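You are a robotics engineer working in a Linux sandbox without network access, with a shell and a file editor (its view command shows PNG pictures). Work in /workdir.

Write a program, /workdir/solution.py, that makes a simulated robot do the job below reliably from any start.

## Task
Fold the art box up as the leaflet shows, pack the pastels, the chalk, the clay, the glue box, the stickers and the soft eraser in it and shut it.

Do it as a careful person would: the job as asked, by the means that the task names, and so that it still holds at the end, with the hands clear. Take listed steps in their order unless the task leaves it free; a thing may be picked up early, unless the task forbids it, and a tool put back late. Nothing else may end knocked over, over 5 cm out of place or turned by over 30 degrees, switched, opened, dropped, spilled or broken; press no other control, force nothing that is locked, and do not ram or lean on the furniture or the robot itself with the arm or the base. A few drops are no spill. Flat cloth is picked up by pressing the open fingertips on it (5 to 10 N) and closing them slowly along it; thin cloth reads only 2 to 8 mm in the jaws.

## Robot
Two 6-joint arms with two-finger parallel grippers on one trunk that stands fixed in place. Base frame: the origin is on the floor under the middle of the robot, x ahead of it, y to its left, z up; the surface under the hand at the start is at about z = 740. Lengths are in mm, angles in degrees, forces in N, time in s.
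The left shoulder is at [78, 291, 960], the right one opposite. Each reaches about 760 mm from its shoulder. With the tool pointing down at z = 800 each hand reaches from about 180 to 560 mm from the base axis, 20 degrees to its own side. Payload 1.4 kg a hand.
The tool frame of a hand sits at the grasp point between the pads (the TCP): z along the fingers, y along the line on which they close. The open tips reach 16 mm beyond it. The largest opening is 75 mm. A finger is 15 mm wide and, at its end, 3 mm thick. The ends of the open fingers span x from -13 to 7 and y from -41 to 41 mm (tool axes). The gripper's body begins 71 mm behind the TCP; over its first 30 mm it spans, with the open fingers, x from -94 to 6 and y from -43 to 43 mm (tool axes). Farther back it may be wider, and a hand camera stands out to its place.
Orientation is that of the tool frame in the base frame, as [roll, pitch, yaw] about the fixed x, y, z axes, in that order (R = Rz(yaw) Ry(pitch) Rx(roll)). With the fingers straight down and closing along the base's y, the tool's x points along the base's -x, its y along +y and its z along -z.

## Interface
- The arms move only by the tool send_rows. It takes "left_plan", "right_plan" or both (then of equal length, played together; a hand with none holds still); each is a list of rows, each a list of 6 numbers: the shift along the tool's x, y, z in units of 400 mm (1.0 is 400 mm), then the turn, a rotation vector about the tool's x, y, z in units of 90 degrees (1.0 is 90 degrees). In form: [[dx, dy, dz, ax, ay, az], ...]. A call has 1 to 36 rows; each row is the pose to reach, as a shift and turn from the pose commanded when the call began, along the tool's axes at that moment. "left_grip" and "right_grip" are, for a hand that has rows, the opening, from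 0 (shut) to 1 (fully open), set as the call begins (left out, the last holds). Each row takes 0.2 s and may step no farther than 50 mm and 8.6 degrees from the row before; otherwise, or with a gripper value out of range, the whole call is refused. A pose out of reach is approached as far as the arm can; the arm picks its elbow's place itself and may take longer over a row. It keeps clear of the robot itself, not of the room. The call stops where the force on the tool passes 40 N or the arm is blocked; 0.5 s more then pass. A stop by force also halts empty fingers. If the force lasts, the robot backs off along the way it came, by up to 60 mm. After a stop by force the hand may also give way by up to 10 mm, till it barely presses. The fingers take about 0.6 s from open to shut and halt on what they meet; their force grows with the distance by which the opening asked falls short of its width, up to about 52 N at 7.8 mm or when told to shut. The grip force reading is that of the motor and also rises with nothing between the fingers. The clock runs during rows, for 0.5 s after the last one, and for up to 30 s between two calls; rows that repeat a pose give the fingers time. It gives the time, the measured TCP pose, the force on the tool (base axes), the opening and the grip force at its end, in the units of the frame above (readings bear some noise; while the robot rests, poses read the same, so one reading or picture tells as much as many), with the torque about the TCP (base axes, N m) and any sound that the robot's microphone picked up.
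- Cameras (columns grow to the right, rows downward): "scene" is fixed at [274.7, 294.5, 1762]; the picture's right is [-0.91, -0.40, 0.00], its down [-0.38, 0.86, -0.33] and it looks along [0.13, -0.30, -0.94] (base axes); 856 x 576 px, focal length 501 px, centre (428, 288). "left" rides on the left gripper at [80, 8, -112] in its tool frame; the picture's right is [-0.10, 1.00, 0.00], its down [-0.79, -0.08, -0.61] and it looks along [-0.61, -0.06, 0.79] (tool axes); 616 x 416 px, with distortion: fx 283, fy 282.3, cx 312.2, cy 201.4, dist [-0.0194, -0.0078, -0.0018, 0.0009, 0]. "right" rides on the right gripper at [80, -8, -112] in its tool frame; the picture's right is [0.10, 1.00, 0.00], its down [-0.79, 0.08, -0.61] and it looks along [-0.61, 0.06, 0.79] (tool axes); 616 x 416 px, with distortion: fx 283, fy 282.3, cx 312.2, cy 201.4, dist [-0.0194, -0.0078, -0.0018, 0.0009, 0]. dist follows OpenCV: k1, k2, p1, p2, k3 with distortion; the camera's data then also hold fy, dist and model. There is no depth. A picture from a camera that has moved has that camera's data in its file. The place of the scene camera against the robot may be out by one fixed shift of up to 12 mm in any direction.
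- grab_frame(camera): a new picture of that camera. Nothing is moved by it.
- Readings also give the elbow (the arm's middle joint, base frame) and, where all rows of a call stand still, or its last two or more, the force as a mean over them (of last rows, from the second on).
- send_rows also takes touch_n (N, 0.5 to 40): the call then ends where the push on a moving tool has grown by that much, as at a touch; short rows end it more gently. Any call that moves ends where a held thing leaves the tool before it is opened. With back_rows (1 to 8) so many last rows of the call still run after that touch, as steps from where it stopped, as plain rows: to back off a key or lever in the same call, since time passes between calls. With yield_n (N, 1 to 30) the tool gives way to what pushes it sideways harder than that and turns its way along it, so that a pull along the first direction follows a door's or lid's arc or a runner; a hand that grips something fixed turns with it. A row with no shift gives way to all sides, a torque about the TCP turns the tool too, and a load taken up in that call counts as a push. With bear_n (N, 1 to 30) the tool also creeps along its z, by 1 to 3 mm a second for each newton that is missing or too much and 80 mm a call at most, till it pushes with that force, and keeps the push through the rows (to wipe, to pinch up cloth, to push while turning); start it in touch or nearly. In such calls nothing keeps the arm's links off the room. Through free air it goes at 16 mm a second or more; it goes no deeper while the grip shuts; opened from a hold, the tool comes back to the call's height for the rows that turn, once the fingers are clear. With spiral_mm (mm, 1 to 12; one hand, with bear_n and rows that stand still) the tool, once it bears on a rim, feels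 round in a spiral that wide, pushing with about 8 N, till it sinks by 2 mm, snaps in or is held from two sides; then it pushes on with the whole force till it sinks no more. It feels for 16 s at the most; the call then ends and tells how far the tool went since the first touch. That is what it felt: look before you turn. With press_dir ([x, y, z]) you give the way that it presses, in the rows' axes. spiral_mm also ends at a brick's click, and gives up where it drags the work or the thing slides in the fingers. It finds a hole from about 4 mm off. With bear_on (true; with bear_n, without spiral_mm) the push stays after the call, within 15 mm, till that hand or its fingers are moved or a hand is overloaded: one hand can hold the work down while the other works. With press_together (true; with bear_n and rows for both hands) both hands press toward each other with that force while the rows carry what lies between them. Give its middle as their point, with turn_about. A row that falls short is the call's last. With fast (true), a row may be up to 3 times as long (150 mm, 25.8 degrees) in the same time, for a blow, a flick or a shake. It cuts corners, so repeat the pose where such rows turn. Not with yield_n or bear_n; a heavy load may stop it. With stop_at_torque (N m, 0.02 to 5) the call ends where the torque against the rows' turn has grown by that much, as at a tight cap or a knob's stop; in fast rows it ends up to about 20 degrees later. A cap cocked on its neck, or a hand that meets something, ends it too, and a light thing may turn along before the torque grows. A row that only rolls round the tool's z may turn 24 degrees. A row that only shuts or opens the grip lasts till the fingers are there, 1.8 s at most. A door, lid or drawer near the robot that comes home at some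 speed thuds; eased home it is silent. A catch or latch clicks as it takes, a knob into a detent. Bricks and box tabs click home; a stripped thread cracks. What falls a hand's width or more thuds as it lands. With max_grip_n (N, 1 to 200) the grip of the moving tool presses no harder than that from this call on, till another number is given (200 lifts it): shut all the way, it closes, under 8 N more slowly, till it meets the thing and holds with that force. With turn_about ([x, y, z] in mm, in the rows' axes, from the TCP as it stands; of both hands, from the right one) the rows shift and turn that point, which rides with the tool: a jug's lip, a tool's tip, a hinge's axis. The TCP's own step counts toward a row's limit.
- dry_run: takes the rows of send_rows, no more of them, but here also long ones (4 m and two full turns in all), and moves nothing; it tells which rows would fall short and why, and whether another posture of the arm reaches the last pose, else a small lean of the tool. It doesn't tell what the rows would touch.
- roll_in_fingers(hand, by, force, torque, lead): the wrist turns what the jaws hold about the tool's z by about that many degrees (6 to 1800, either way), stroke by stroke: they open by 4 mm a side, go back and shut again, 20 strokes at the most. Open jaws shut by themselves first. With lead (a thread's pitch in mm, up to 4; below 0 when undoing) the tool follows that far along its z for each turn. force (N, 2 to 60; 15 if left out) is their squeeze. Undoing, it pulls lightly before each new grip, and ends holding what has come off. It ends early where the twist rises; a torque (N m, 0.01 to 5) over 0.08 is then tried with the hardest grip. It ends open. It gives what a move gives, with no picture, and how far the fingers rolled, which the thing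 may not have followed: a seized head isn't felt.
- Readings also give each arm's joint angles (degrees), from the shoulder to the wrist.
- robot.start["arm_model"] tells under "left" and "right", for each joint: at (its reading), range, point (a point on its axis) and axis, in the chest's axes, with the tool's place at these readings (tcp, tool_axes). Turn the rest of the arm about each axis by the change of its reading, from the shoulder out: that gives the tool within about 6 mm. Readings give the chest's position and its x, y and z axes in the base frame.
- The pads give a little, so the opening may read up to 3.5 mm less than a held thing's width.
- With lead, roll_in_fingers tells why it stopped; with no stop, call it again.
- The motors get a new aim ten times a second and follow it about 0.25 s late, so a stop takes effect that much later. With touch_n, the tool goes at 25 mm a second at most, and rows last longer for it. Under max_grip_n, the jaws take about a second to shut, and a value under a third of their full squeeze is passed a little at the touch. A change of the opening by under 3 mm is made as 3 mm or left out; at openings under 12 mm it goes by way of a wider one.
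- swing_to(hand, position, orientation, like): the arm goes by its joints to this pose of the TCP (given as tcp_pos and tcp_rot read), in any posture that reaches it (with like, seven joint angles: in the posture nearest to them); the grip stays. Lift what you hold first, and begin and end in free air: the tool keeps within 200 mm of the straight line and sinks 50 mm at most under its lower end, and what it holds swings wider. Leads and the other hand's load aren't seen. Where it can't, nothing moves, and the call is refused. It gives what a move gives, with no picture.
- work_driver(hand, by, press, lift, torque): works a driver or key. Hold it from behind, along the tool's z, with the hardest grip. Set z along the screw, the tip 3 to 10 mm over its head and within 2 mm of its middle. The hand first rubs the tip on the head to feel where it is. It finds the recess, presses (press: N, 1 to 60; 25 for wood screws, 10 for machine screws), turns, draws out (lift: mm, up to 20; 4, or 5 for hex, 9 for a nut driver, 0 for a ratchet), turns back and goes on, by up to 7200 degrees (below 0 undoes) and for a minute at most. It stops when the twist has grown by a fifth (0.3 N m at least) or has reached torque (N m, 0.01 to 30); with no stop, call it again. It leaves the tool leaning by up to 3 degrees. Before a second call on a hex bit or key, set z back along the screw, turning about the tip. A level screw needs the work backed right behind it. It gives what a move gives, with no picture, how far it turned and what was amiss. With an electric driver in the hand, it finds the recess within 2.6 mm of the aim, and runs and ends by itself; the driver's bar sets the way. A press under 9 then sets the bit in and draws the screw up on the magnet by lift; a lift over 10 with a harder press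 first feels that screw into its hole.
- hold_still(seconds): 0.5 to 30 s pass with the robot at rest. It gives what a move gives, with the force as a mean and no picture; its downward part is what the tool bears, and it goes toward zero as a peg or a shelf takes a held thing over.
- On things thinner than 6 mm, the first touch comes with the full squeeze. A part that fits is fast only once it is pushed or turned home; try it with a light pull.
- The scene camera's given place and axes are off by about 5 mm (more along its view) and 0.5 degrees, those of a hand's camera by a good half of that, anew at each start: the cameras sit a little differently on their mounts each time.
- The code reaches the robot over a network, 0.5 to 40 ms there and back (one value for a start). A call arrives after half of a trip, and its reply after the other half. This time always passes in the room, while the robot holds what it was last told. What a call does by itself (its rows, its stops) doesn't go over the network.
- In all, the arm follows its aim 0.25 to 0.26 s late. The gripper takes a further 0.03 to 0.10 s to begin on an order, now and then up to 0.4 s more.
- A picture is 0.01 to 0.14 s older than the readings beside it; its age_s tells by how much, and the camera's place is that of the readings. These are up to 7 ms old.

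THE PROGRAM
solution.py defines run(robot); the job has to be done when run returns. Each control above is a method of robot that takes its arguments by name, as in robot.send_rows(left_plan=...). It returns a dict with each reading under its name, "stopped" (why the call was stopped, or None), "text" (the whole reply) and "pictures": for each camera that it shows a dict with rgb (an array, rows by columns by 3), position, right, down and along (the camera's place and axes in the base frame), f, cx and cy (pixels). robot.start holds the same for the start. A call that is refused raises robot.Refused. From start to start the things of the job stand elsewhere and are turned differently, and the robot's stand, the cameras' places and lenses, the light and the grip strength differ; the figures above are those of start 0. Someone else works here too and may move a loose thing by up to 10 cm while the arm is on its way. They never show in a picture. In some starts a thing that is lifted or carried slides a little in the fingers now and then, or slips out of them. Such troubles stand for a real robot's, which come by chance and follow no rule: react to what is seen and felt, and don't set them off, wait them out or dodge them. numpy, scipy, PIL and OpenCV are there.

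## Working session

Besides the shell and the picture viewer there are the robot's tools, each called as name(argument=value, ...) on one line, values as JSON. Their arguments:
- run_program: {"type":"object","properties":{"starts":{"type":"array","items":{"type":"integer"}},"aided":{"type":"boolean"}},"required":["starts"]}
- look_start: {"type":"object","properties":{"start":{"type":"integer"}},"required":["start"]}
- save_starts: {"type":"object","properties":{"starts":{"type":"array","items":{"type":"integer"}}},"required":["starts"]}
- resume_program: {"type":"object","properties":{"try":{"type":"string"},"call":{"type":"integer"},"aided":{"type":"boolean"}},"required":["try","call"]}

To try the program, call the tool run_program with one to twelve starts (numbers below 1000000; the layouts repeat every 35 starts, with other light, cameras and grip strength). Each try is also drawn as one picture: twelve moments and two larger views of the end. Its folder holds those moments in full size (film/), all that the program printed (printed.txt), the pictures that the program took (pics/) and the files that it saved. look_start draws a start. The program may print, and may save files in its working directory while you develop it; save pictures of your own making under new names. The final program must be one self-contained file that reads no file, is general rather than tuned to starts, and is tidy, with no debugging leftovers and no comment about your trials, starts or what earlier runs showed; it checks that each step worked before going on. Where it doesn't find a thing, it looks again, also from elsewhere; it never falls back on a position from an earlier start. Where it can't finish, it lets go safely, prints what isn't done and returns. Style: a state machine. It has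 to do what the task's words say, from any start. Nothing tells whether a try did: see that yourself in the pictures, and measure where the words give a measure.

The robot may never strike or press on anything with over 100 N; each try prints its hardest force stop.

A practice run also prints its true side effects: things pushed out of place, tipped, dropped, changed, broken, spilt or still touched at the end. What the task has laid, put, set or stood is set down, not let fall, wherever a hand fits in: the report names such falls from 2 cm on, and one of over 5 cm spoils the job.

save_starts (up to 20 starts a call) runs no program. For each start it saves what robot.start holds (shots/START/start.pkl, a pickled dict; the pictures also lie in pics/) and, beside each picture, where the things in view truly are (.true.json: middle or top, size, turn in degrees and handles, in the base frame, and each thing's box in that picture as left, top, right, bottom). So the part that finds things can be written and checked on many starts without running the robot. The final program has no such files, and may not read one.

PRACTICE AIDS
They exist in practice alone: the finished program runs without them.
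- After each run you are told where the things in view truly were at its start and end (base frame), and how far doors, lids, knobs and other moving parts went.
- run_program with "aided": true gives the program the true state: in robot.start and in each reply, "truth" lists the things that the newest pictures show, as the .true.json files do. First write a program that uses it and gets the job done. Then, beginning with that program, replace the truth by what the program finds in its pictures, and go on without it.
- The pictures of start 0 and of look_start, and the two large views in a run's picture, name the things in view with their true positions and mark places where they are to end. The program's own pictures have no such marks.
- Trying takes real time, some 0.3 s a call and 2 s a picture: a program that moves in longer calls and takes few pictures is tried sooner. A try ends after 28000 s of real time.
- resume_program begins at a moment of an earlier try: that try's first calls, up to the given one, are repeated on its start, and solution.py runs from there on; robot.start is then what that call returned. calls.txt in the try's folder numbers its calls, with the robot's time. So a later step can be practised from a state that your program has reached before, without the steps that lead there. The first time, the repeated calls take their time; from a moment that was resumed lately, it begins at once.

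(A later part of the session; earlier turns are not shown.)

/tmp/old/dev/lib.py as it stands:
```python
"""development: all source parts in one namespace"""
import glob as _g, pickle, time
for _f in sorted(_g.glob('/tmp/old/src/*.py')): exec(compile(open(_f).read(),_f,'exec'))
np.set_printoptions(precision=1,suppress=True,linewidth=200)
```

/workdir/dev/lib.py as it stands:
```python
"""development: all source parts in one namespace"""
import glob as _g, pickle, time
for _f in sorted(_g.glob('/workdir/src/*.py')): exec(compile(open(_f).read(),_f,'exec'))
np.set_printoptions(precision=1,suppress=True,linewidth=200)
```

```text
truly, at the start (base frame, mm): art box middle [484.0, -66.0, 741.0], turned -27.0 degrees; pastels middle [411.0, 366.0, 748.0], turned -98.0 degrees; art box inside top [485.0, -64.0, 743.0], turned -27.0 degrees; chalk middle [622.0, 353.0, 750.0], turned -157.0 degrees; clay middle [399.0, 245.0, 749.0], turned -18.0 degrees; glue box middle [431.0, -383.0, 750.0], turned 58.0 degrees; stickers middle [698.0, -311.0, 750.0], turned -88.0 degrees; soft eraser middle [597.0, -404.0, 748.0], turned 5.0 degrees; art box left front ear middle [319.0, -109.0, 741.0], turned to -0.0 degrees (shut 90.0, open 0.0); art box inner wall middle [407.0, -220.0, 741.0], turned to -0.0 degrees (shut 90.0, open 0.0); art box wall top middle [420.0, -194.0, 741.0], turned to -0.0 degrees (shut 90.0, open 0.0); art box front wall middle [434.0, -167.0, 741.0], turned to -0.0 degrees (shut 90.0, open 0.0); art box left side middle [370.0, -8.0, 741.0], turned to 0.0 degrees (shut 90.0, open 0.0); art box right front ear middle [548.0, -224.0, 741.0], turned to -0.0 degrees (shut 90.0, open 0.0); art box left back ear middle [420.0, 92.0, 741.0], turned to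 0.0 degrees (shut 90.0, open 0.0); art box right side middle [599.0, -123.0, 741.0], turned to 0.0 degrees (shut 90.0, open 0.0)
truly, at the end (base frame, mm): art box inside top [399.0, -35.0, 743.0], turned 9.0 degrees; art box wall top middle [413.0, -120.0, 795.0], turned to 87.6 degrees (shut 90.0, open 0.0); art box front wall middle [413.0, -123.0, 768.0], turned to 89.5 degrees (shut 90.0, open 0.0); art box inner wall middle [412.0, -116.0, 769.0], turned to 91.6 degrees (shut 90.0, open 0.0); art box lid flap middle [411.0, -111.0, 766.0], turned to 85.2 degrees (shut 90.0, open 0.0); art box left side middle [299.0, -54.0, 768.0], turned to 89.8 degrees (shut 90.0, open 0.0); art box left lid wing middle [302.0, -49.0, 770.0], turned to 88.1 degrees (shut 90.0, open 0.0); art box back wall middle [385.0, 49.0, 768.0], turned to 87.7 degrees (shut 90.0, open 0.0); art box lid middle [398.0, -30.0, 791.0], turned to 94.6 degrees (shut 90.0, open 0.0); art box right lid wing middle [494.0, -17.0, 770.0], turned to 88.3 degrees (shut 90.0, open 0.0); art box right side middle [499.0, -20.0, 768.0], turned to 89.7 degrees (shut 90.0, open 0.0)
truly, parts that move: art box left front ear turns from 90 (shut) to 0 (open) degrees: -0 at the start, -77.2 to 145 on the way, 89.6 at the end; art box inner wall turns from 90 (shut) to 0 (open) degrees: -0 at the start, -0 to 120 on the way, 91.6 at the end; art box wall top turns from 90 (shut) to 0 (open) degrees: -0 at the start, -0 to 94.7 on the way, 87.6 at the end; art box front wall turns from 90 (shut) to 0 (open) degrees: -0 at the start, -0 to 90.5 on the way, 89.5 at the end; art box left side turns from 90 (shut) to 0 (open) degrees: 0 at the start, 0 to 160.9 on the way, 89.8 at the end; art box right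 front ear turns from 90 (shut) to 0 (open) degrees: -0 at the start, -73.1 to 145.9 on the way, 89.6 at the end; art box left back ear turns from 90 (shut) to 0 (open) degrees: 0 at the start, -77.2 to 172 on the way, 89.5 at the end; art box right side turns from 90 (shut) to 0 (open) degrees: 0 at the start, 0 to 160.2 on the way, 89.7 at the end
The box is folded up, packed and shut.

start 3125: the program ran to its end; ended at 1032 s after 590 calls; force stops 0; side effects: none; picture: runs/116_start3125/film.png
truly, at the start (base frame, mm): art box middle [413.0, -158.0, 741.0], turned 36.0 degrees; pastels middle [297.0, 263.0, 748.0], turned 66.0 degrees; art box inside top [412.0, -157.0, 743.0], turned 36.0 degrees; chalk middle [615.0, 295.0, 750.0], turned -178.0 degrees; clay middle [410.0, 275.0, 749.0], turned -19.0 degrees; glue box middle [354.0, -446.0, 750.0], turned -178.0 degrees; stickers middle [443.0, -480.0, 750.0], turned -166.0 degrees; soft eraser middle [526.0, -393.0, 748.0], turned 113.0 degrees; art box lid middle [281.0, 20.0, 741.0], turned to -0.0 degrees (shut 90.0, open 0.0); art box left side middle [309.0, -234.0, 741.0], turned to 0.0 degrees (shut 90.0, open 0.0); art box left front ear middle [376.0, -325.0, 741.0], turned to -0.0 degrees (shut 90.0, open 0.0); art box lid flap middle [220.0, 104.0, 741.0], turned to 0.0 degrees (shut 90.0, open 0.0); art box front wall middle [480.0, -249.0, 741.0], turned to -0.0 degrees (shut 90.0, open 0.0); art box right lid wing middle [374.0, 93.0, 741.0], turned to 0.0 degrees (shut 90.0, open 0.0); art box left lid wing middle [185.0, -47.0, 741.0], turned to 0.0 degrees (shut 90.0, open 0.0); art box wall top middle [497.0, -273.0, 741.0], turned to -0.0 degrees (shut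 90.0, open 0.0)
truly, at the end (base frame, mm): art box wall top middle [385.0, -127.0, 795.0], turned to 86.8 degrees (shut 90.0, open 0.0); art box front wall middle [386.0, -130.0, 768.0], turned to 89.5 degrees (shut 90.0, open 0.0); art box inner wall middle [385.0, -123.0, 769.0], turned to 92.4 degrees (shut 90.0, open 0.0); art box lid flap middle [384.0, -118.0, 766.0], turned to 85.4 degrees (shut 90.0, open 0.0); art box left side middle [271.0, -62.0, 768.0], turned to 89.7 degrees (shut 90.0, open 0.0); art box left lid wing middle [275.0, -57.0, 770.0], turned to 90.8 degrees (shut 90.0, open 0.0); art box lid middle [370.0, -37.0, 791.0], turned to 94.4 degrees (shut 90.0, open 0.0); art box back wall middle [356.0, 42.0, 768.0], turned to 87.9 degrees (shut 90.0, open 0.0); art box right lid wing middle [467.0, -23.0, 770.0], turned to 88.1 degrees (shut 90.0, open 0.0); art box right side middle [471.0, -27.0, 768.0], turned to 89.7 degrees (shut 90.0, open 0.0); art kit leaflet middle [736.0, -196.0, 873.0], turned -82.0 degrees
truly, parts that move: art box lid turns from 90 (shut) to 0 (open) degrees: -0 at the start, -1 to 94.6 on the way, 94.4 at the end; art box left side turns from 90 (shut) to 0 (open) degrees: 0 at the start, 0 to 160.8 on the way, 89.7 at the end; art box left front ear turns from 90 (shut) to 0 (open) degrees: -0 at the start, -77.1 to 144.8 on the way, 89.6 at the end; art box lid flap turns from 90 (shut) to 0 (open) degrees: 0 at the start, -0.5 to 148.9 on the way, 85.4 at the end; art box front wall turns from 90 (shut) to 0 (open) degrees: -0 at the start, -0 to 90.5 on the way, 89.5 at the end; art box right lid wing turns from 90 (shut) to 0 (open) degrees: 0 at the start, -0.3 to 149.6 on the way, 88.1 at the end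; art box left lid wing turns from 90 (shut) to 0 (open) degrees: 0 at the start, 0 to 154.8 on the way, 90.8 at the end; art box wall top turns from 90 (shut) to 0 (open) degrees: -0 at the start, -0 to 97.6 on the way, 86.8 at the end
plan_work: an arm was stopped in row 5 (left hand): the held thing left the tool; the commanded pose is now the measured one
The box is folded up, packed and shut.

start 3126: the program ran to its end; ended at 1057 s after 582 calls; force stops 0; side effects: none; picture: runs/116_start3126/film.png
truly, at the start (base frame, mm): art box middle [510.0, -111.0, 741.0], turned -23.0 degrees; pastels middle [383.0, 380.0, 748.0], turned 157.0 degrees; art box inside top [510.0, -110.0, 743.0], turned -23.0 degrees; chalk middle [523.0, 324.0, 750.0], turned 163.0 degrees; clay middle [714.0, 280.0, 749.0], turned 130.0 degrees; glue box middle [399.0, -425.0, 750.0], turned 20.0 degrees; stickers middle [594.0, -390.0, 750.0], turned 37.0 degrees; soft eraser middle [737.0, -361.0, 748.0], turned -50.0 degrees; art box left front ear middle [348.0, -165.0, 741.0], turned to -0.0 degrees (shut 90.0, open 0.0); art box front wall middle [465.0, -216.0, 741.0], turned to -0.0 degrees (shut 90.0, open 0.0); art box left side middle [392.0, -61.0, 741.0], turned to 0.0 degrees (shut 90.0, open 0.0); art box wall top middle [453.0, -243.0, 741.0], turned to -0.0 degrees (shut 90.0, open 0.0); art box inner wall middle [442.0, -270.0, 741.0], turned to -0.0 degrees (shut 90.0, open 0.0); art box left back ear middle [436.0, 42.0, 741.0], turned to 0.0 degrees (shut 90.0, open 0.0); art box left lid wing middle [490.0, 141.0, 741.0], turned to 0.0 degrees (shut 90.0, open 0.0); art box right front ear middle [583.0, -265.0, 741.0], turned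 to -0.0 degrees (shut 90.0, open 0.0)
truly, at the end (base frame, mm): art box middle [417.0, -68.0, 741.0], turned -23.0 degrees; pastels middle [397.0, -24.0, 751.0], turned 158.0 degrees; art box inside top [418.0, -67.0, 743.0], turned -23.0 degrees; chalk middle [399.0, -24.0, 770.0], turned 159.0 degrees; clay middle [374.0, -82.0, 752.0], turned 153.0 degrees; glue box middle [459.0, -91.0, 753.0], turned -112.0 degrees; stickers middle [455.0, -95.0, 773.0], turned 158.0 degrees; soft eraser middle [362.0, -107.0, 756.0], turned -23.0 degrees; art box wall top middle [385.0, -146.0, 795.0], turned to 82.2 degrees (shut 90.0, open 0.0); art box front wall middle [384.0, -149.0, 768.0], turned to 89.5 degrees (shut 90.0, open 0.0); art box inner wall middle [386.0, -142.0, 769.0], turned to 97.0 degrees (shut 90.0, open 0.0); art box left lid wing middle [361.0, 50.0, 863.0], turned to 87.9 degrees (shut 90.0, open 0.0); art box lid middle [459.0, 32.0, 862.0], turned to 49.2 degrees (shut 90.0, open 0.0); art box lid flap middle [446.0, 1.0, 945.0], turned to 76.6 degrees (shut 90.0, open 0.0); art box right side middle [511.0, -108.0, 768.0], turned to 89.5 degrees (shut 90.0, open 0.0); art box left back ear middle [383.0, 37.0, 768.0], turned to 88.4 degrees (shut 90.0, open 0.0)
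truly, parts that move: art box left front ear turns from 90 (shut) to 0 (open) degrees: -0 at the start, -76.8 to 144.7 on the way, 89.6 at the end; art box front wall turns from 90 (shut) to 0 (open) degrees: -0 at the start, -0 to 90.5 on the way, 89.5 at the end; art box left side turns from 90 (shut) to 0 (open) degrees: 0 at the start, 0 to 160.8 on the way, 89.4 at the end; art box wall top turns from 90 (shut) to 0 (open) degrees: -0 at the start, -0 to 96.9 on the way, 82.2 at the end; art box inner wall turns from 90 (shut) to 0 (open) degrees: -0 at the start, -0 to 120.3 on the way, 97 at the end; art box left back ear turns from 90 (shut) to 0 (open) degrees: 0 at the start, -76.7 to 172 on the way, 88.4 at the end; art box left lid wing turns from 90 (shut) to 0 (open) degrees: 0 at the start, -0.2 to 149.7 on the way, 87.9 at the end; art box right front ear turns from 90 (shut) to 0 (open) degrees: -0 at the start, -46 to 145.7 on the way, 89.6 at the end
fold_flap: the left hand cannot reach its work
fold_flap: the left hand cannot reach its work
fold_flap: the flap is not in the jaws
fold_flap: the left hand cannot reach its work
fold_flap: the left hand cannot reach its work
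fold_flap: the left hand cannot reach its work
fold_flap: the left hand cannot reach its work
Not done: the box is not folded up, nothing is packed and it is not shut.
```

```bash
cd /workdir; cmp solution.py bak/solution_116.py && echo same; for s in 3122 3126; do echo == $s; cut -c1-200 runs/116_start$s/printed.txt | head -24; wc -l runs/116_start$s/calls.txt; ls runs/116_start$s/pics | wc -l; done; head -3 runs/116_start3122/calls.txt | cut -c1-400
```

```text
same
== 3122
pack: an arm was stopped in row 5 (left hand): the force on the tool passed its limit at 40 N (the readings are from after the stop); the commanded pose is now the measured one
recover: an arm was stopped in row 3 (left hand): the force on the tool passed its limit at 56 N (the readings are from after the stop); the commanded pose is now the measured one
recover: an arm was stopped in row 4 (left hand): the force on the tool passed its limit at 47 N (the readings are from after the stop); the commanded pose is now the measured one
recover: an arm was stopped in row 3 (left hand): the force on the tool passed its limit at 49 N (the readings are from after the stop); the commanded pose is now the measured one
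recover: an arm was stopped in row 3 (left hand): the force on the tool passed its limit at 56 N (the readings are from after the stop); the commanded pose is now the measured one
recover: an arm was stopped in row 3 (left hand): the force on the tool passed its limit at 48 N (the readings are from after the stop); the commanded pose is now the measured one
recover: an arm was stopped in row 3 (left hand): the force on the tool passed its limit at 51 N (the readings are from after the stop); the commanded pose is now the measured one
recover: an arm was stopped in row 3 (left hand): the force on the tool passed its limit at 49 N (the readings are from after the stop); the commanded pose is now the measured one
recover: an arm was stopped in row 3 (left hand): the force on the tool passed its limit at 49 N (the readings are from after the stop); the commanded pose is now the measured one
recover: an arm was stopped in row 4 (left hand): the force on the tool passed its limit at 51 N (the readings are from after the stop); the commanded pose is now the measured one
recover: an arm was stopped in row 3 (left hand): the force on the tool passed its limit at 48 N (the readings are from after the stop); the commanded pose is now the measured one
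recover: an arm was stopped in row 3 (left hand): the force on the tool passed its limit at 48 N (the readings are from after the stop); the commanded pose is now the measured one
recover: an arm was stopped in row 3 (left hand): the force on the tool passed its limit at 48 N (the readings are from after the stop); the commanded pose is now the measured one
recover: an arm was stopped in row 3 (left hand): the force on the tool passed its limit at 49 N (the readings are from after the stop); the commanded pose is now the measured one
recover: an arm was stopped in row 3 (left hand): the force on the tool passed its limit at 56 N (the readings are from after the stop); the commanded pose is now the measured one
recover: an arm was stopped in row 4 (left hand): the force on the tool passed its limit at 53 N (the readings are from after the stop); the commanded pose is now the measured one
recover: an arm was stopped in row 3 (left hand): the force on the tool passed its limit at 54 N (the readings are from after the stop); the commanded pose is now the measured one
recover: an arm was stopped in row 4 (left hand): the force on the tool passed its limit at 50 N (the readings are from after the stop); the commanded pose is now the measured one
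recover: an arm was stopped in row 3 (left hand): the force on the tool passed its limit at 52 N (the readings are from after the stop); the commanded pose is now the measured one
recover: an arm was stopped in row 4 (left hand): the force on the tool passed its limit at 46 N (the readings are from after the stop); the commanded pose is now the measured one
recover: an arm was stopped in row 3 (left hand): the force on the tool passed its limit at 52 N (the readings are from after the stop); the commanded pose is now the measured one
Not done: the box is not shut.
Not packed: chalk, clay, stickers, soft eraser.
618 runs/116_start3122/calls.txt
326
== 3126
fold_flap: the left hand cannot reach its work
fold_flap: the left hand cannot reach its work
fold_flap: the flap is not in the jaws
fold_flap: the left hand cannot reach its work
fold_flap: the left hand cannot reach its work
fold_flap: the left hand cannot reach its work
fold_flap: the left hand cannot reach its work
Not done: the box is not folded up, nothing is packed and it is not shut.
582 runs/116_start3126/calls.txt
420
1 0.8 s swing_to
2 1.5 s swing_to
3 4.0 s send_rows
```

View /workdir/runs/116_start3122/film.png

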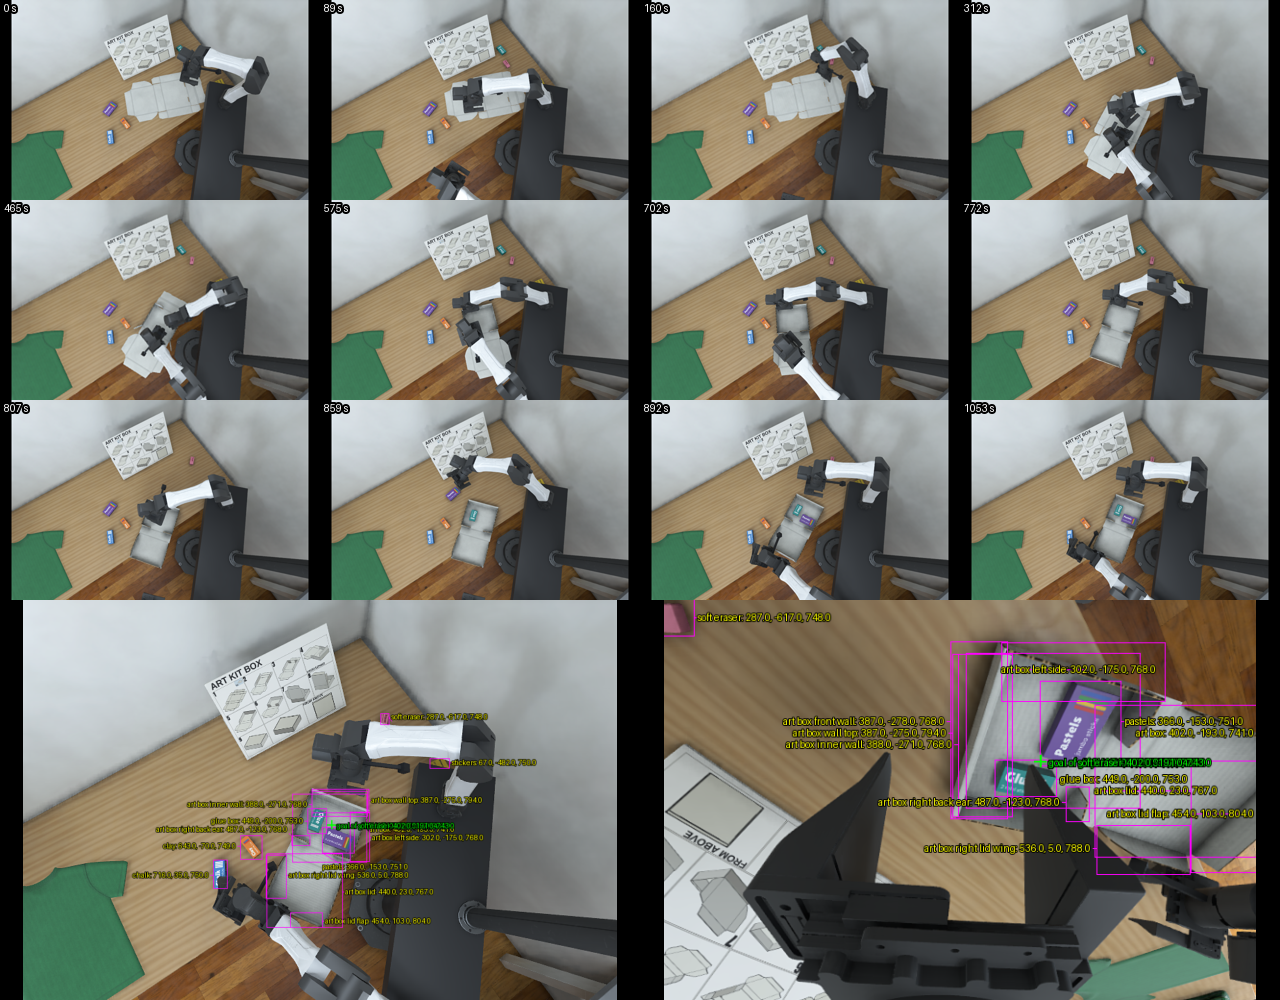

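View /workdir/runs/116_start3126/film.png

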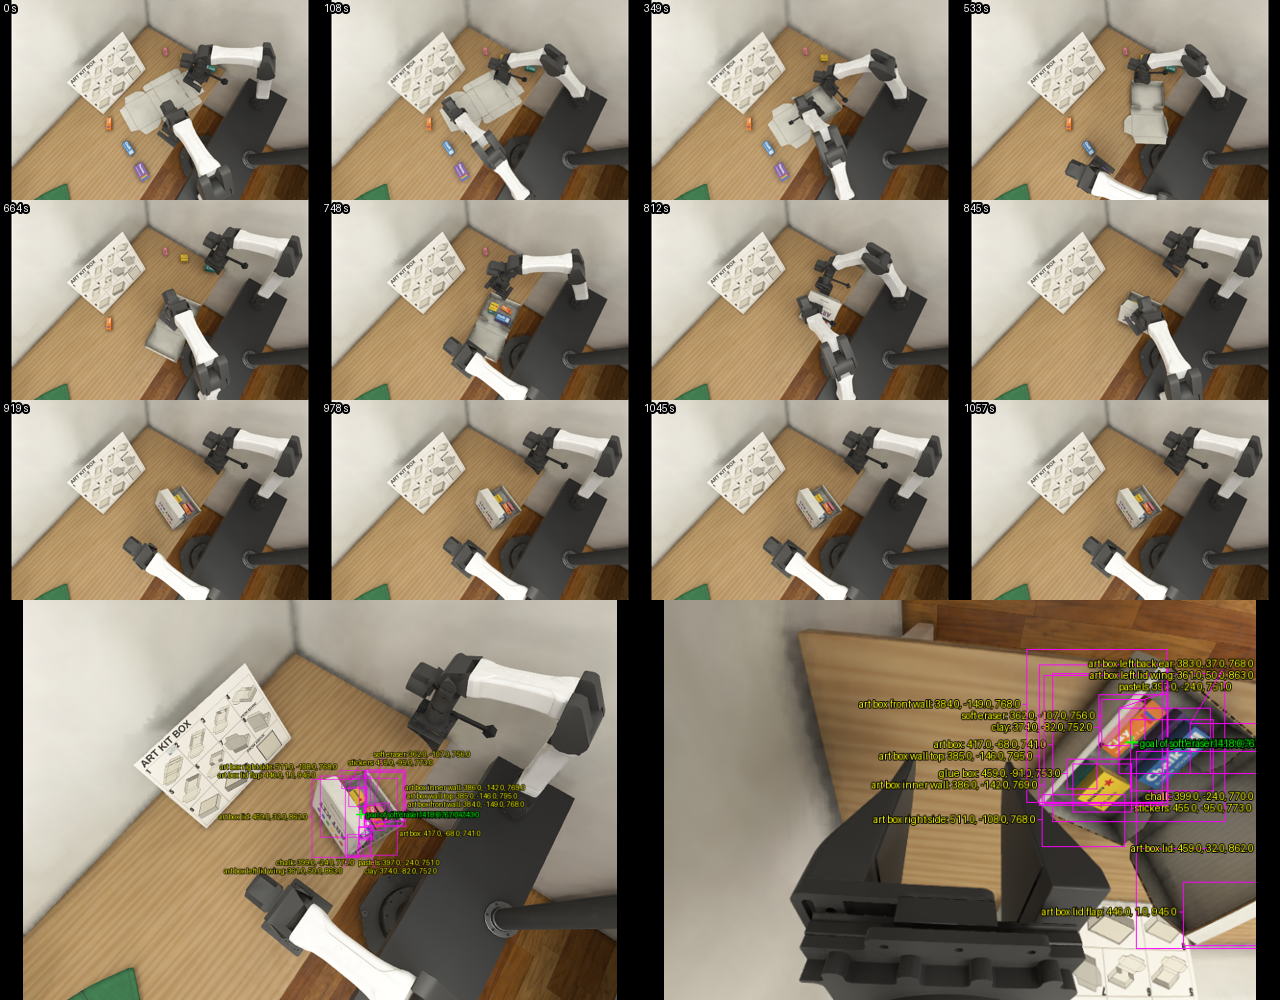

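```bash
cd /workdir; ls runs/116_start3122/film runs/116_start3126/film; ls runs/116_start3122/pics | tail -30; awk '$2>865 && $2<915' runs/116_start3122/calls.txt; cat runs/116_start3122/pics/$(ls runs/116_start3122/pics | grep json | tail -1) | head -c 900; echo; cat dev/harness2.py; cat dev/mont.py
```

```text
runs/116_start3122/film:
00_0s.png
01_89s.png
02_160s.png
03_312s.png
04_465s.png
05_575s.png
06_702s.png
07_772s.png
08_807s.png
09_859s.png
10_892s.png
11_1053s.png

runs/116_start3126/film:
00_0s.png
01_108s.png
02_349s.png
03_533s.png
04_664s.png
05_748s.png
06_812s.png
07_845s.png
08_919s.png
09_978s.png
10_1045s.png
11_1057s.png
473_right.json
473_right.png
474_scene.json
474_scene.png
484_right.json
484_right.png
485_scene.json
485_scene.png
487_right.json
487_right.png
488_scene.json
488_scene.png
494_right.json
494_right.png
495_scene.json
495_scene.png
508_right.json
508_right.png
509_scene.json
509_scene.png
510_scene.json
510_scene.png
511_left.json
511_left.png
512_right.json
512_right.png
515_left.json
515_left.png
516_scene.json
516_scene.png
467 866.5 s send_rows
468 868.0 s send_rows
469 872.7 s send_rows
470 874.7 s send_rows
471 875.6 s send_rows
472 877.5 s send_rows
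473 879.0 s send_rows
474 881.0 s send_rows
475 883.6 s send_rows
476 883.7 s grab_frame
477 883.7 s grab_frame
478 883.9 s grab_frame
479 884.0 s grab_frame
480 884.0 s grab_frame
481 886.9 s send_rows
482 891.9 s send_rows
483 892.0 s grab_frame
484 892.0 s grab_frame
485 893.6 s send_rows
486 895.8 s send_rows
487 897.3 s send_rows
488 898.3 s send_rows
489 904.6 s send_rows
490 906.3 s send_rows
491 908.0 s send_rows
492 909.5 s send_rows
493 910.8 s send_rows
494 912.6 s send_rows
495 914.1 s send_rows
{"position": [391.2, 35.6, 1845.5], "right": [-0.9768, -0.214, 0.0], "down": [-0.2061, 0.9407, -0.2695], "along": [0.0577, -0.2633, -0.963], "f": 478.7, "cx": 428.0, "cy": 288.0, "age_s": 0.099}
"""development only: truth-based look, checkpoints, snapshots"""
from lib import *
import re,glob,os,json,traceback
CAL25={'left':[0.24,0.26,0.29,-0.64,1.06,-2.56],'right':[0.29,-0.18,0.8,-1.46,0.75,2.89]}
LOG=[None]
def log(*a):
    if LOG[0] is None: LOG[0]=open('log.txt','w')
    print(*a,file=LOG[0],flush=True)
NAME={'art box':'floor','art box left side':'near','art box right side':'far','art box left front ear':'near_front_ear','art box right front ear':'far_front_ear',
'art box left back ear':'near_back_ear','art box right back ear':'far_back_ear','art box front wall':'front','art box wall top':'top','art box inner wall':'inner','art box back wall':'back',
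'art box lid':'lid','art box lid flap':'flap','art box left lid wing':'near_wing','art box right lid wing':'far_wing'}
SHORT={n:''.join(w[0] for w in n.split('_')) if '_' in n else n for n in PANELS}
class Count:
    def __init__(s,r,n): s.r=r; s.n=n; s.last=n; s.start=r.start; s.Refused=r.Refused
    def __getattr__(s,k):
        f=getattr(s.r,k)
        def g(**a):
            o=f(**a); s.n+=1
            if k!='grab_frame': s.last=s.n
            return o
        return g
def floor_from(T,prev):
    b=T.get('art box')
    if not b: return prev
    B=on_table(*b['centre'][:2],b['yaw']); P=[((0,0),b['centre'][:2])]
    if b['tilt']>2: return None
    for n,t in T.items():
        k=NAME.get(n)
        if k in('near','far','front','back'): P.append((PANELS[k].hinge,t['pivot'][:2]))
        if k=='lid' and 'art box back wall' in T: P.append(((0,86.6+53.1*cos(T['art box back wall']['now'])),t['pivot'][:2]))
        if k=='flap' and 'art box back wall' in T and 'art box lid' in T:
            a=T['art box back wall']['now']; P.append(((0,86.6+53.1*cos(a)+163.1*cos(a+T['art box lid']['now'])),t['pivot'][:2]))
    if len(P)<3: return B
    a=np.array([complex(*p[0]) for p in P]); c=np.array([complex(*p[1]) for p in P]); z=np.sum((c-c.mean())*np.conj(a-a.mean())); z/=abs(z); o=c.mean()-z*a.mean()
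    return on_table(o.real,o.imag,np.degrees(np.angle(z)))
def mirror_truth(T,m):
    if m==1 or not T: return T or []
    out=[]
    for t in T:
        t=dict(t); t['name']=t['name'].replace('left','@').replace('right','left').replace('@','right')
        for k in ('centre','pivot'):
            if k in t: t[k]=[t[k][0],-t[k][1],t[k][2]]
        if 'yaw' in t: t['yaw']=wrap(180-t['yaw'])
        out.append(t)
    return out
class Dev:
    log=staticmethod(log); mock=False
    def note(s,r):
        super().note(r); s.t=r['time_s']
        extra=[l for l in r.get('text','').split('\n') if l and not re.match(r'(left|right)_[a-z_ ]+: |chest|time_s|head pan|stops so far|(left|right) joints allow',l)]
        if extra: log('   >>',extra)
        return r
    def go(s,paths,openings=(),**k):
        for a,p in paths.items():
            m=s.margin(a,[x.pose for x in steps(p)],dict(openings).get(a,a.opening),skip=PANELS).min()
            if m<3-6*(a.load is not None): log('  CLOSE',a.side,round(m),app(inv(s.box.floor)@steps(p)[-1].pose,TIP))
        return super().go(paths,openings,**k)
    def play(s,commands,*a,**k):
        super().play(commands,*a,**k)
        for arm in commands:
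            g=gap(arm.command,arm.reported)
            if not s.mock and g[0]>15 and not s.touching(arm): log('  OFF',arm.side,g,'call',s.robot.n,arm.q,arm.plain.inverse(arm.command)[0])
    def touching(s,arm): return gap(arm.goal,arm.pose)[0]<12
    def route(s,a,*k):
        r=super().route(a,*k)
        if r[1]<0: log('  route',a.side,round(r[1]))
        if a.load is not None:
            P=a.kin.forward(r[0])[:,:3,3]; d=s.table.depth(P); log('CARRY depth',round(d[0]),round(d.min()),round(d[-1]),'top',round(P[:,2].max()-TABLE))
        return r
    def snap(s,tag,views=None,note=''):
        if s.mock: return
        views=views or [s.see(c) for c in (s.scene,s.left.camera,s.right.camera)]
        seen={t['name']:t for v in views for t in v.raw['truth']}; ims=[]
        for v in views:
            im=np.ascontiguousarray(v.raw['pic']['rgb'][:,:,::-1]); px=visible_edges(s.box,v).pixels if note else np.zeros((0,2))
            if not v.camera.arm:
                p=app(s.box.floor,[0,50,30]); u=v.project(p); k=v.focal[0]/np.linalg.norm(p-v.pose[:3,3])*1.0
                im=cv2.warpAffine(im,np.array([[1/k,0,308-u[0]/k],[0,1/k,208-u[1]/k]]),(616,416),flags=cv2.INTER_CUBIC); px=(px-u)/k+[308,208]
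            for p in px: cv2.circle(im,tuple((p*16).astype(int)),14,(0,0,255),-1,cv2.LINE_AA,4)
            ims.append(im)
        im=np.hstack(ims); cv2.putText(im,f'{s.n} {tag}',(5,25),0,.8,(0,0,255),2); cv2.imwrite(f'snap_{s.n:02d}.png',im)
        ang={NAME[n]:t['now'] for n,t in seen.items() if 'now' in t and n in NAME}; b=seen.get('art box'); Bt=floor_from(seen,None)
        if note: pickle.dump(dict(raw=[v.raw for v in views],before=s.before,box=s.box,cal={c.name:(c.mount,c.wood,c.arm and c.arm.kin.errors) for c in (s.scene,s.left.camera,s.right.camera)}),open(f'snap_{s.n:02d}.pkl','wb'))
        e='' if Bt is None else untwist(inv(s.shift@Bt)@s.box.floor)[[0,1,5]]
        log('SNAP',s.n,tag,note,s.box.floor[:2,3].round(),round(yaw_of(s.box.floor)),'err',e,'tilt',b and b['tilt'],' '.join(f"{SHORT[n]}={v:.0f}"+(f"/{ang[n]:.0f}" if n in ang and abs(ang[n]-v)>2.5 else '' if n in ang else '?') for n,v in s.box.angles.items() if n in tag.split() or abs(ang.get(n,v)-v)>2.5)); s.n+=1
    def look(s,*a,**k):
        if s.mock: return
        s.before=(s.box,a,k); super().look(*a,**k); s.snap(' '.join(k) or 'look',s.views,f'{borne_out(s.box,s.views):.2f}')
    def inspect(s,arm,*a,**k):
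        if s.mock: return s.face_panels(arm,k)
        return super().inspect(arm,*a,**k)
    def hover(s,arm,T,o):
        if s.mock: s.see=lambda c:None
        return super().hover(arm,T,o)
    def notice_moves(s,views): return False if s.mock else super().notice_moves(views)
    def find_again(s,name,views=(),looks=0):
        if s.mock: return looks and s.face_thing(min((s.left,s.right),key=lambda a:gap(a.pose,s.blocks[name].pose)[0]),name,s.blocks[name])
        super().find_again(name,views,looks)
    def found(s,name,views,b):
        t={t['name']:t for v in views for t in v.raw['truth']}.get(name)
        pickle.dump(dict(raw=[v.raw for v in views],poses=[v.pose for v in views],wood=[v.camera.wood for v in views],name=name,box=s.box,blocks=s.things(name),before=s.blocks.get(name),shift=s.shift),open(f'thing_{s.robot.n:03d}.pkl','wb'))
        if t and b: log('  found',name,b.pose[:3,3],'err',b.pose[:3,3]-app(s.shift,t['centre']),round(wrap(yaw_of(b.pose)-t['yaw'],90 if name=='stickers' else 180)),b.size,'tilt',t.get('tilt'),'views',len(views))
    def rep(s,tag,a,off=TIP):
        T=a.pose; B=s.box.floor; log(f'  {tag}: {a.side[0]} tip',app(inv(B)@T,off),'err',B[:3,:3].T@(app(T,off)-app(a.goal,off)),np.degrees(B[:3,:3].T@logr(T[:3,:3]@a.goal[:3,:3].T)),'F',B[:3,:3].T@a.force,'w',a.opening)
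    def see(s,cam):
        balls=[a.kin.balls(a.q,a.opening) for a in (s.left,s.right)]; balls=[np.concatenate(p) for p in zip(*balls)]
        g=s.robot.grab_frame(camera=cam.name); p=g['pictures'][cam.name]; p=p if s.mirror==1 else reflected(p); v=View(cam,p,balls)
        v.raw=dict(cam=cam.arm.side if cam.arm else 'scene',pic=p,balls=balls,q=v.q,truth=mirror_truth(g.get('truth'),s.mirror),mirror=s.mirror,arms={a.side:(a.q,a.reported,a.command,a.opening) for a in (s.left,s.right)}); return v
    def recover(s):
        if s.mock: raise RuntimeError('recover')
        return super().recover()
    def record(s,views): pickle.dump([v.raw for v in views],open('views.pkl','wb'))
    def survey(s):
        r=super().survey()
        if r!='survey':
            import shots; n=int(os.getcwd().split('start')[-1]); T={t['name']:t for t in mirror_truth(list(shots.truth(n%35).values()),s.mirror)}; b=T['art box']; s.shift=s.box.floor@inv(floor_from(T,None))
            log('blank',s.box.floor[:2,3],round(yaw_of(s.box.floor),1),'err',s.box.floor[:2,3]-b['centre'][:2],round(wrap(yaw_of(s.box.floor)-b['yaw']),1),'offsets',s.left.kin.errors,s.right.kin.errors)
            log('things',[(k[:4],(*(s.blocks[k].pose[:2,3]-T[k]['centre'][:2]).round().astype(int).tolist(),round(wrap(yaw_of(s.blocks[k].pose)-T[k]['yaw'],90 if k=='stickers' else 180)),s.blocks[k].size[2]) if k in s.blocks and k in T else k in s.blocks) for k in THINGS])
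            log('table',s.table.pose[:2,3],round(yaw_of(s.table.pose),1),s.table.walls)
        return r
class DevJob(Dev,Job): pass
View.__getstate__=lambda v:{k:x for k,x in v.__dict__.items() if k not in('blue','hue','card','blank','raw')}
def launch(robot,stop=None,cls=DevJob):
    t=robot.start.get('time_s',0); ck=None; mock=type(robot).__name__=='Mock'
    if t>0:
        best=min(glob.glob('/workdir/runs/*/k2_*.pkl'),key=lambda f:(round(abs(float(f.split('_')[-1][:-4])-t),1),-os.path.getmtime(f)))
        ck=pickle.load(open(best,'rb')); log('resume',best,t)
        if abs(ck['d']['t']-t)>0.15: return log('NO MATCHING CHECKPOINT')
    if ck is None:
        j=cls(Count(robot,0)); state=getattr(j,'first','survey')
    else:
        j=cls.__new__(cls); j.__dict__.update(visits=Counter(),working='survey',draws=Counter()); j.__dict__.update(ck['d']); j.robot=Count(robot,ck['n']); state=ck['state']
        if j.table is not None and j.table.clearance.shape!=GRID.shape[:2]: j.table.clearance=np.pad(j.table.clearance,((GRID.shape[0]-len(j.table.clearance),0),(0,0)),'edge')
    j.n=0; j.mock=mock; robot_job[0]=j
    def shout(*a):
        import sys
        e=sys.exc_info()[1]; log('PRINT',*a)
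        if e is not None and not isinstance(e,Trouble) and type(e).__name__!='Refused':
            if mock: raise e
            log('PRINT CRASH',traceback.format_exc())
    import lib; lib.print=shout
    try:
        while state and state!=stop:
            t0=time.process_time()
            state=j.step(state) if state in STATES else getattr(j,state)()
            if not mock: pickle.dump(dict(d={k:v for k,v in j.__dict__.items() if k not in('robot','views','see')},n=j.robot.last,state=state),open(f'k2_{state}_{j.t:.2f}.pkl','wb'))
            log(f'== {state} at call {j.robot.last}, {j.t:.0f} s, cpu {time.process_time()-t0:.1f}')
            if j.visits['recover']>MAXREC: break
    except Exception:
        log(''.join(traceback.format_exc().splitlines(True)[3:]))
        if mock: raise
MAXREC=5
robot_job=[None]
def _copy(v):
    o=View.__new__(View); o.__dict__.update(v.__dict__); return o
View.__copy__=_copy
View.__setstate__=lambda v,d:v.__dict__.update({'unhidden':d.get('free'),**d})
import sys,glob,cv2,numpy as np
d=sys.argv[1]; ims=[]
for n in sys.argv[2:]:
    f=glob.glob(f'{d}/pics/{int(n):03d}_*.png')[0]; im=cv2.imread(f)
    if 'scene' in f: im=im[100:500,150:742]
    im=cv2.resize(im,(520,351),interpolation=cv2.INTER_AREA); cv2.putText(im,f.split('/')[-1],(4,20),0,0.7,(0,0,255),2); ims.append(im)
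while len(ims)%3: ims.append(ims[0]*0)
cv2.imwrite('/tmp/m.png',np.vstack([np.hstack(ims[i:i+3]) for i in range(0,len(ims),3)]))
```

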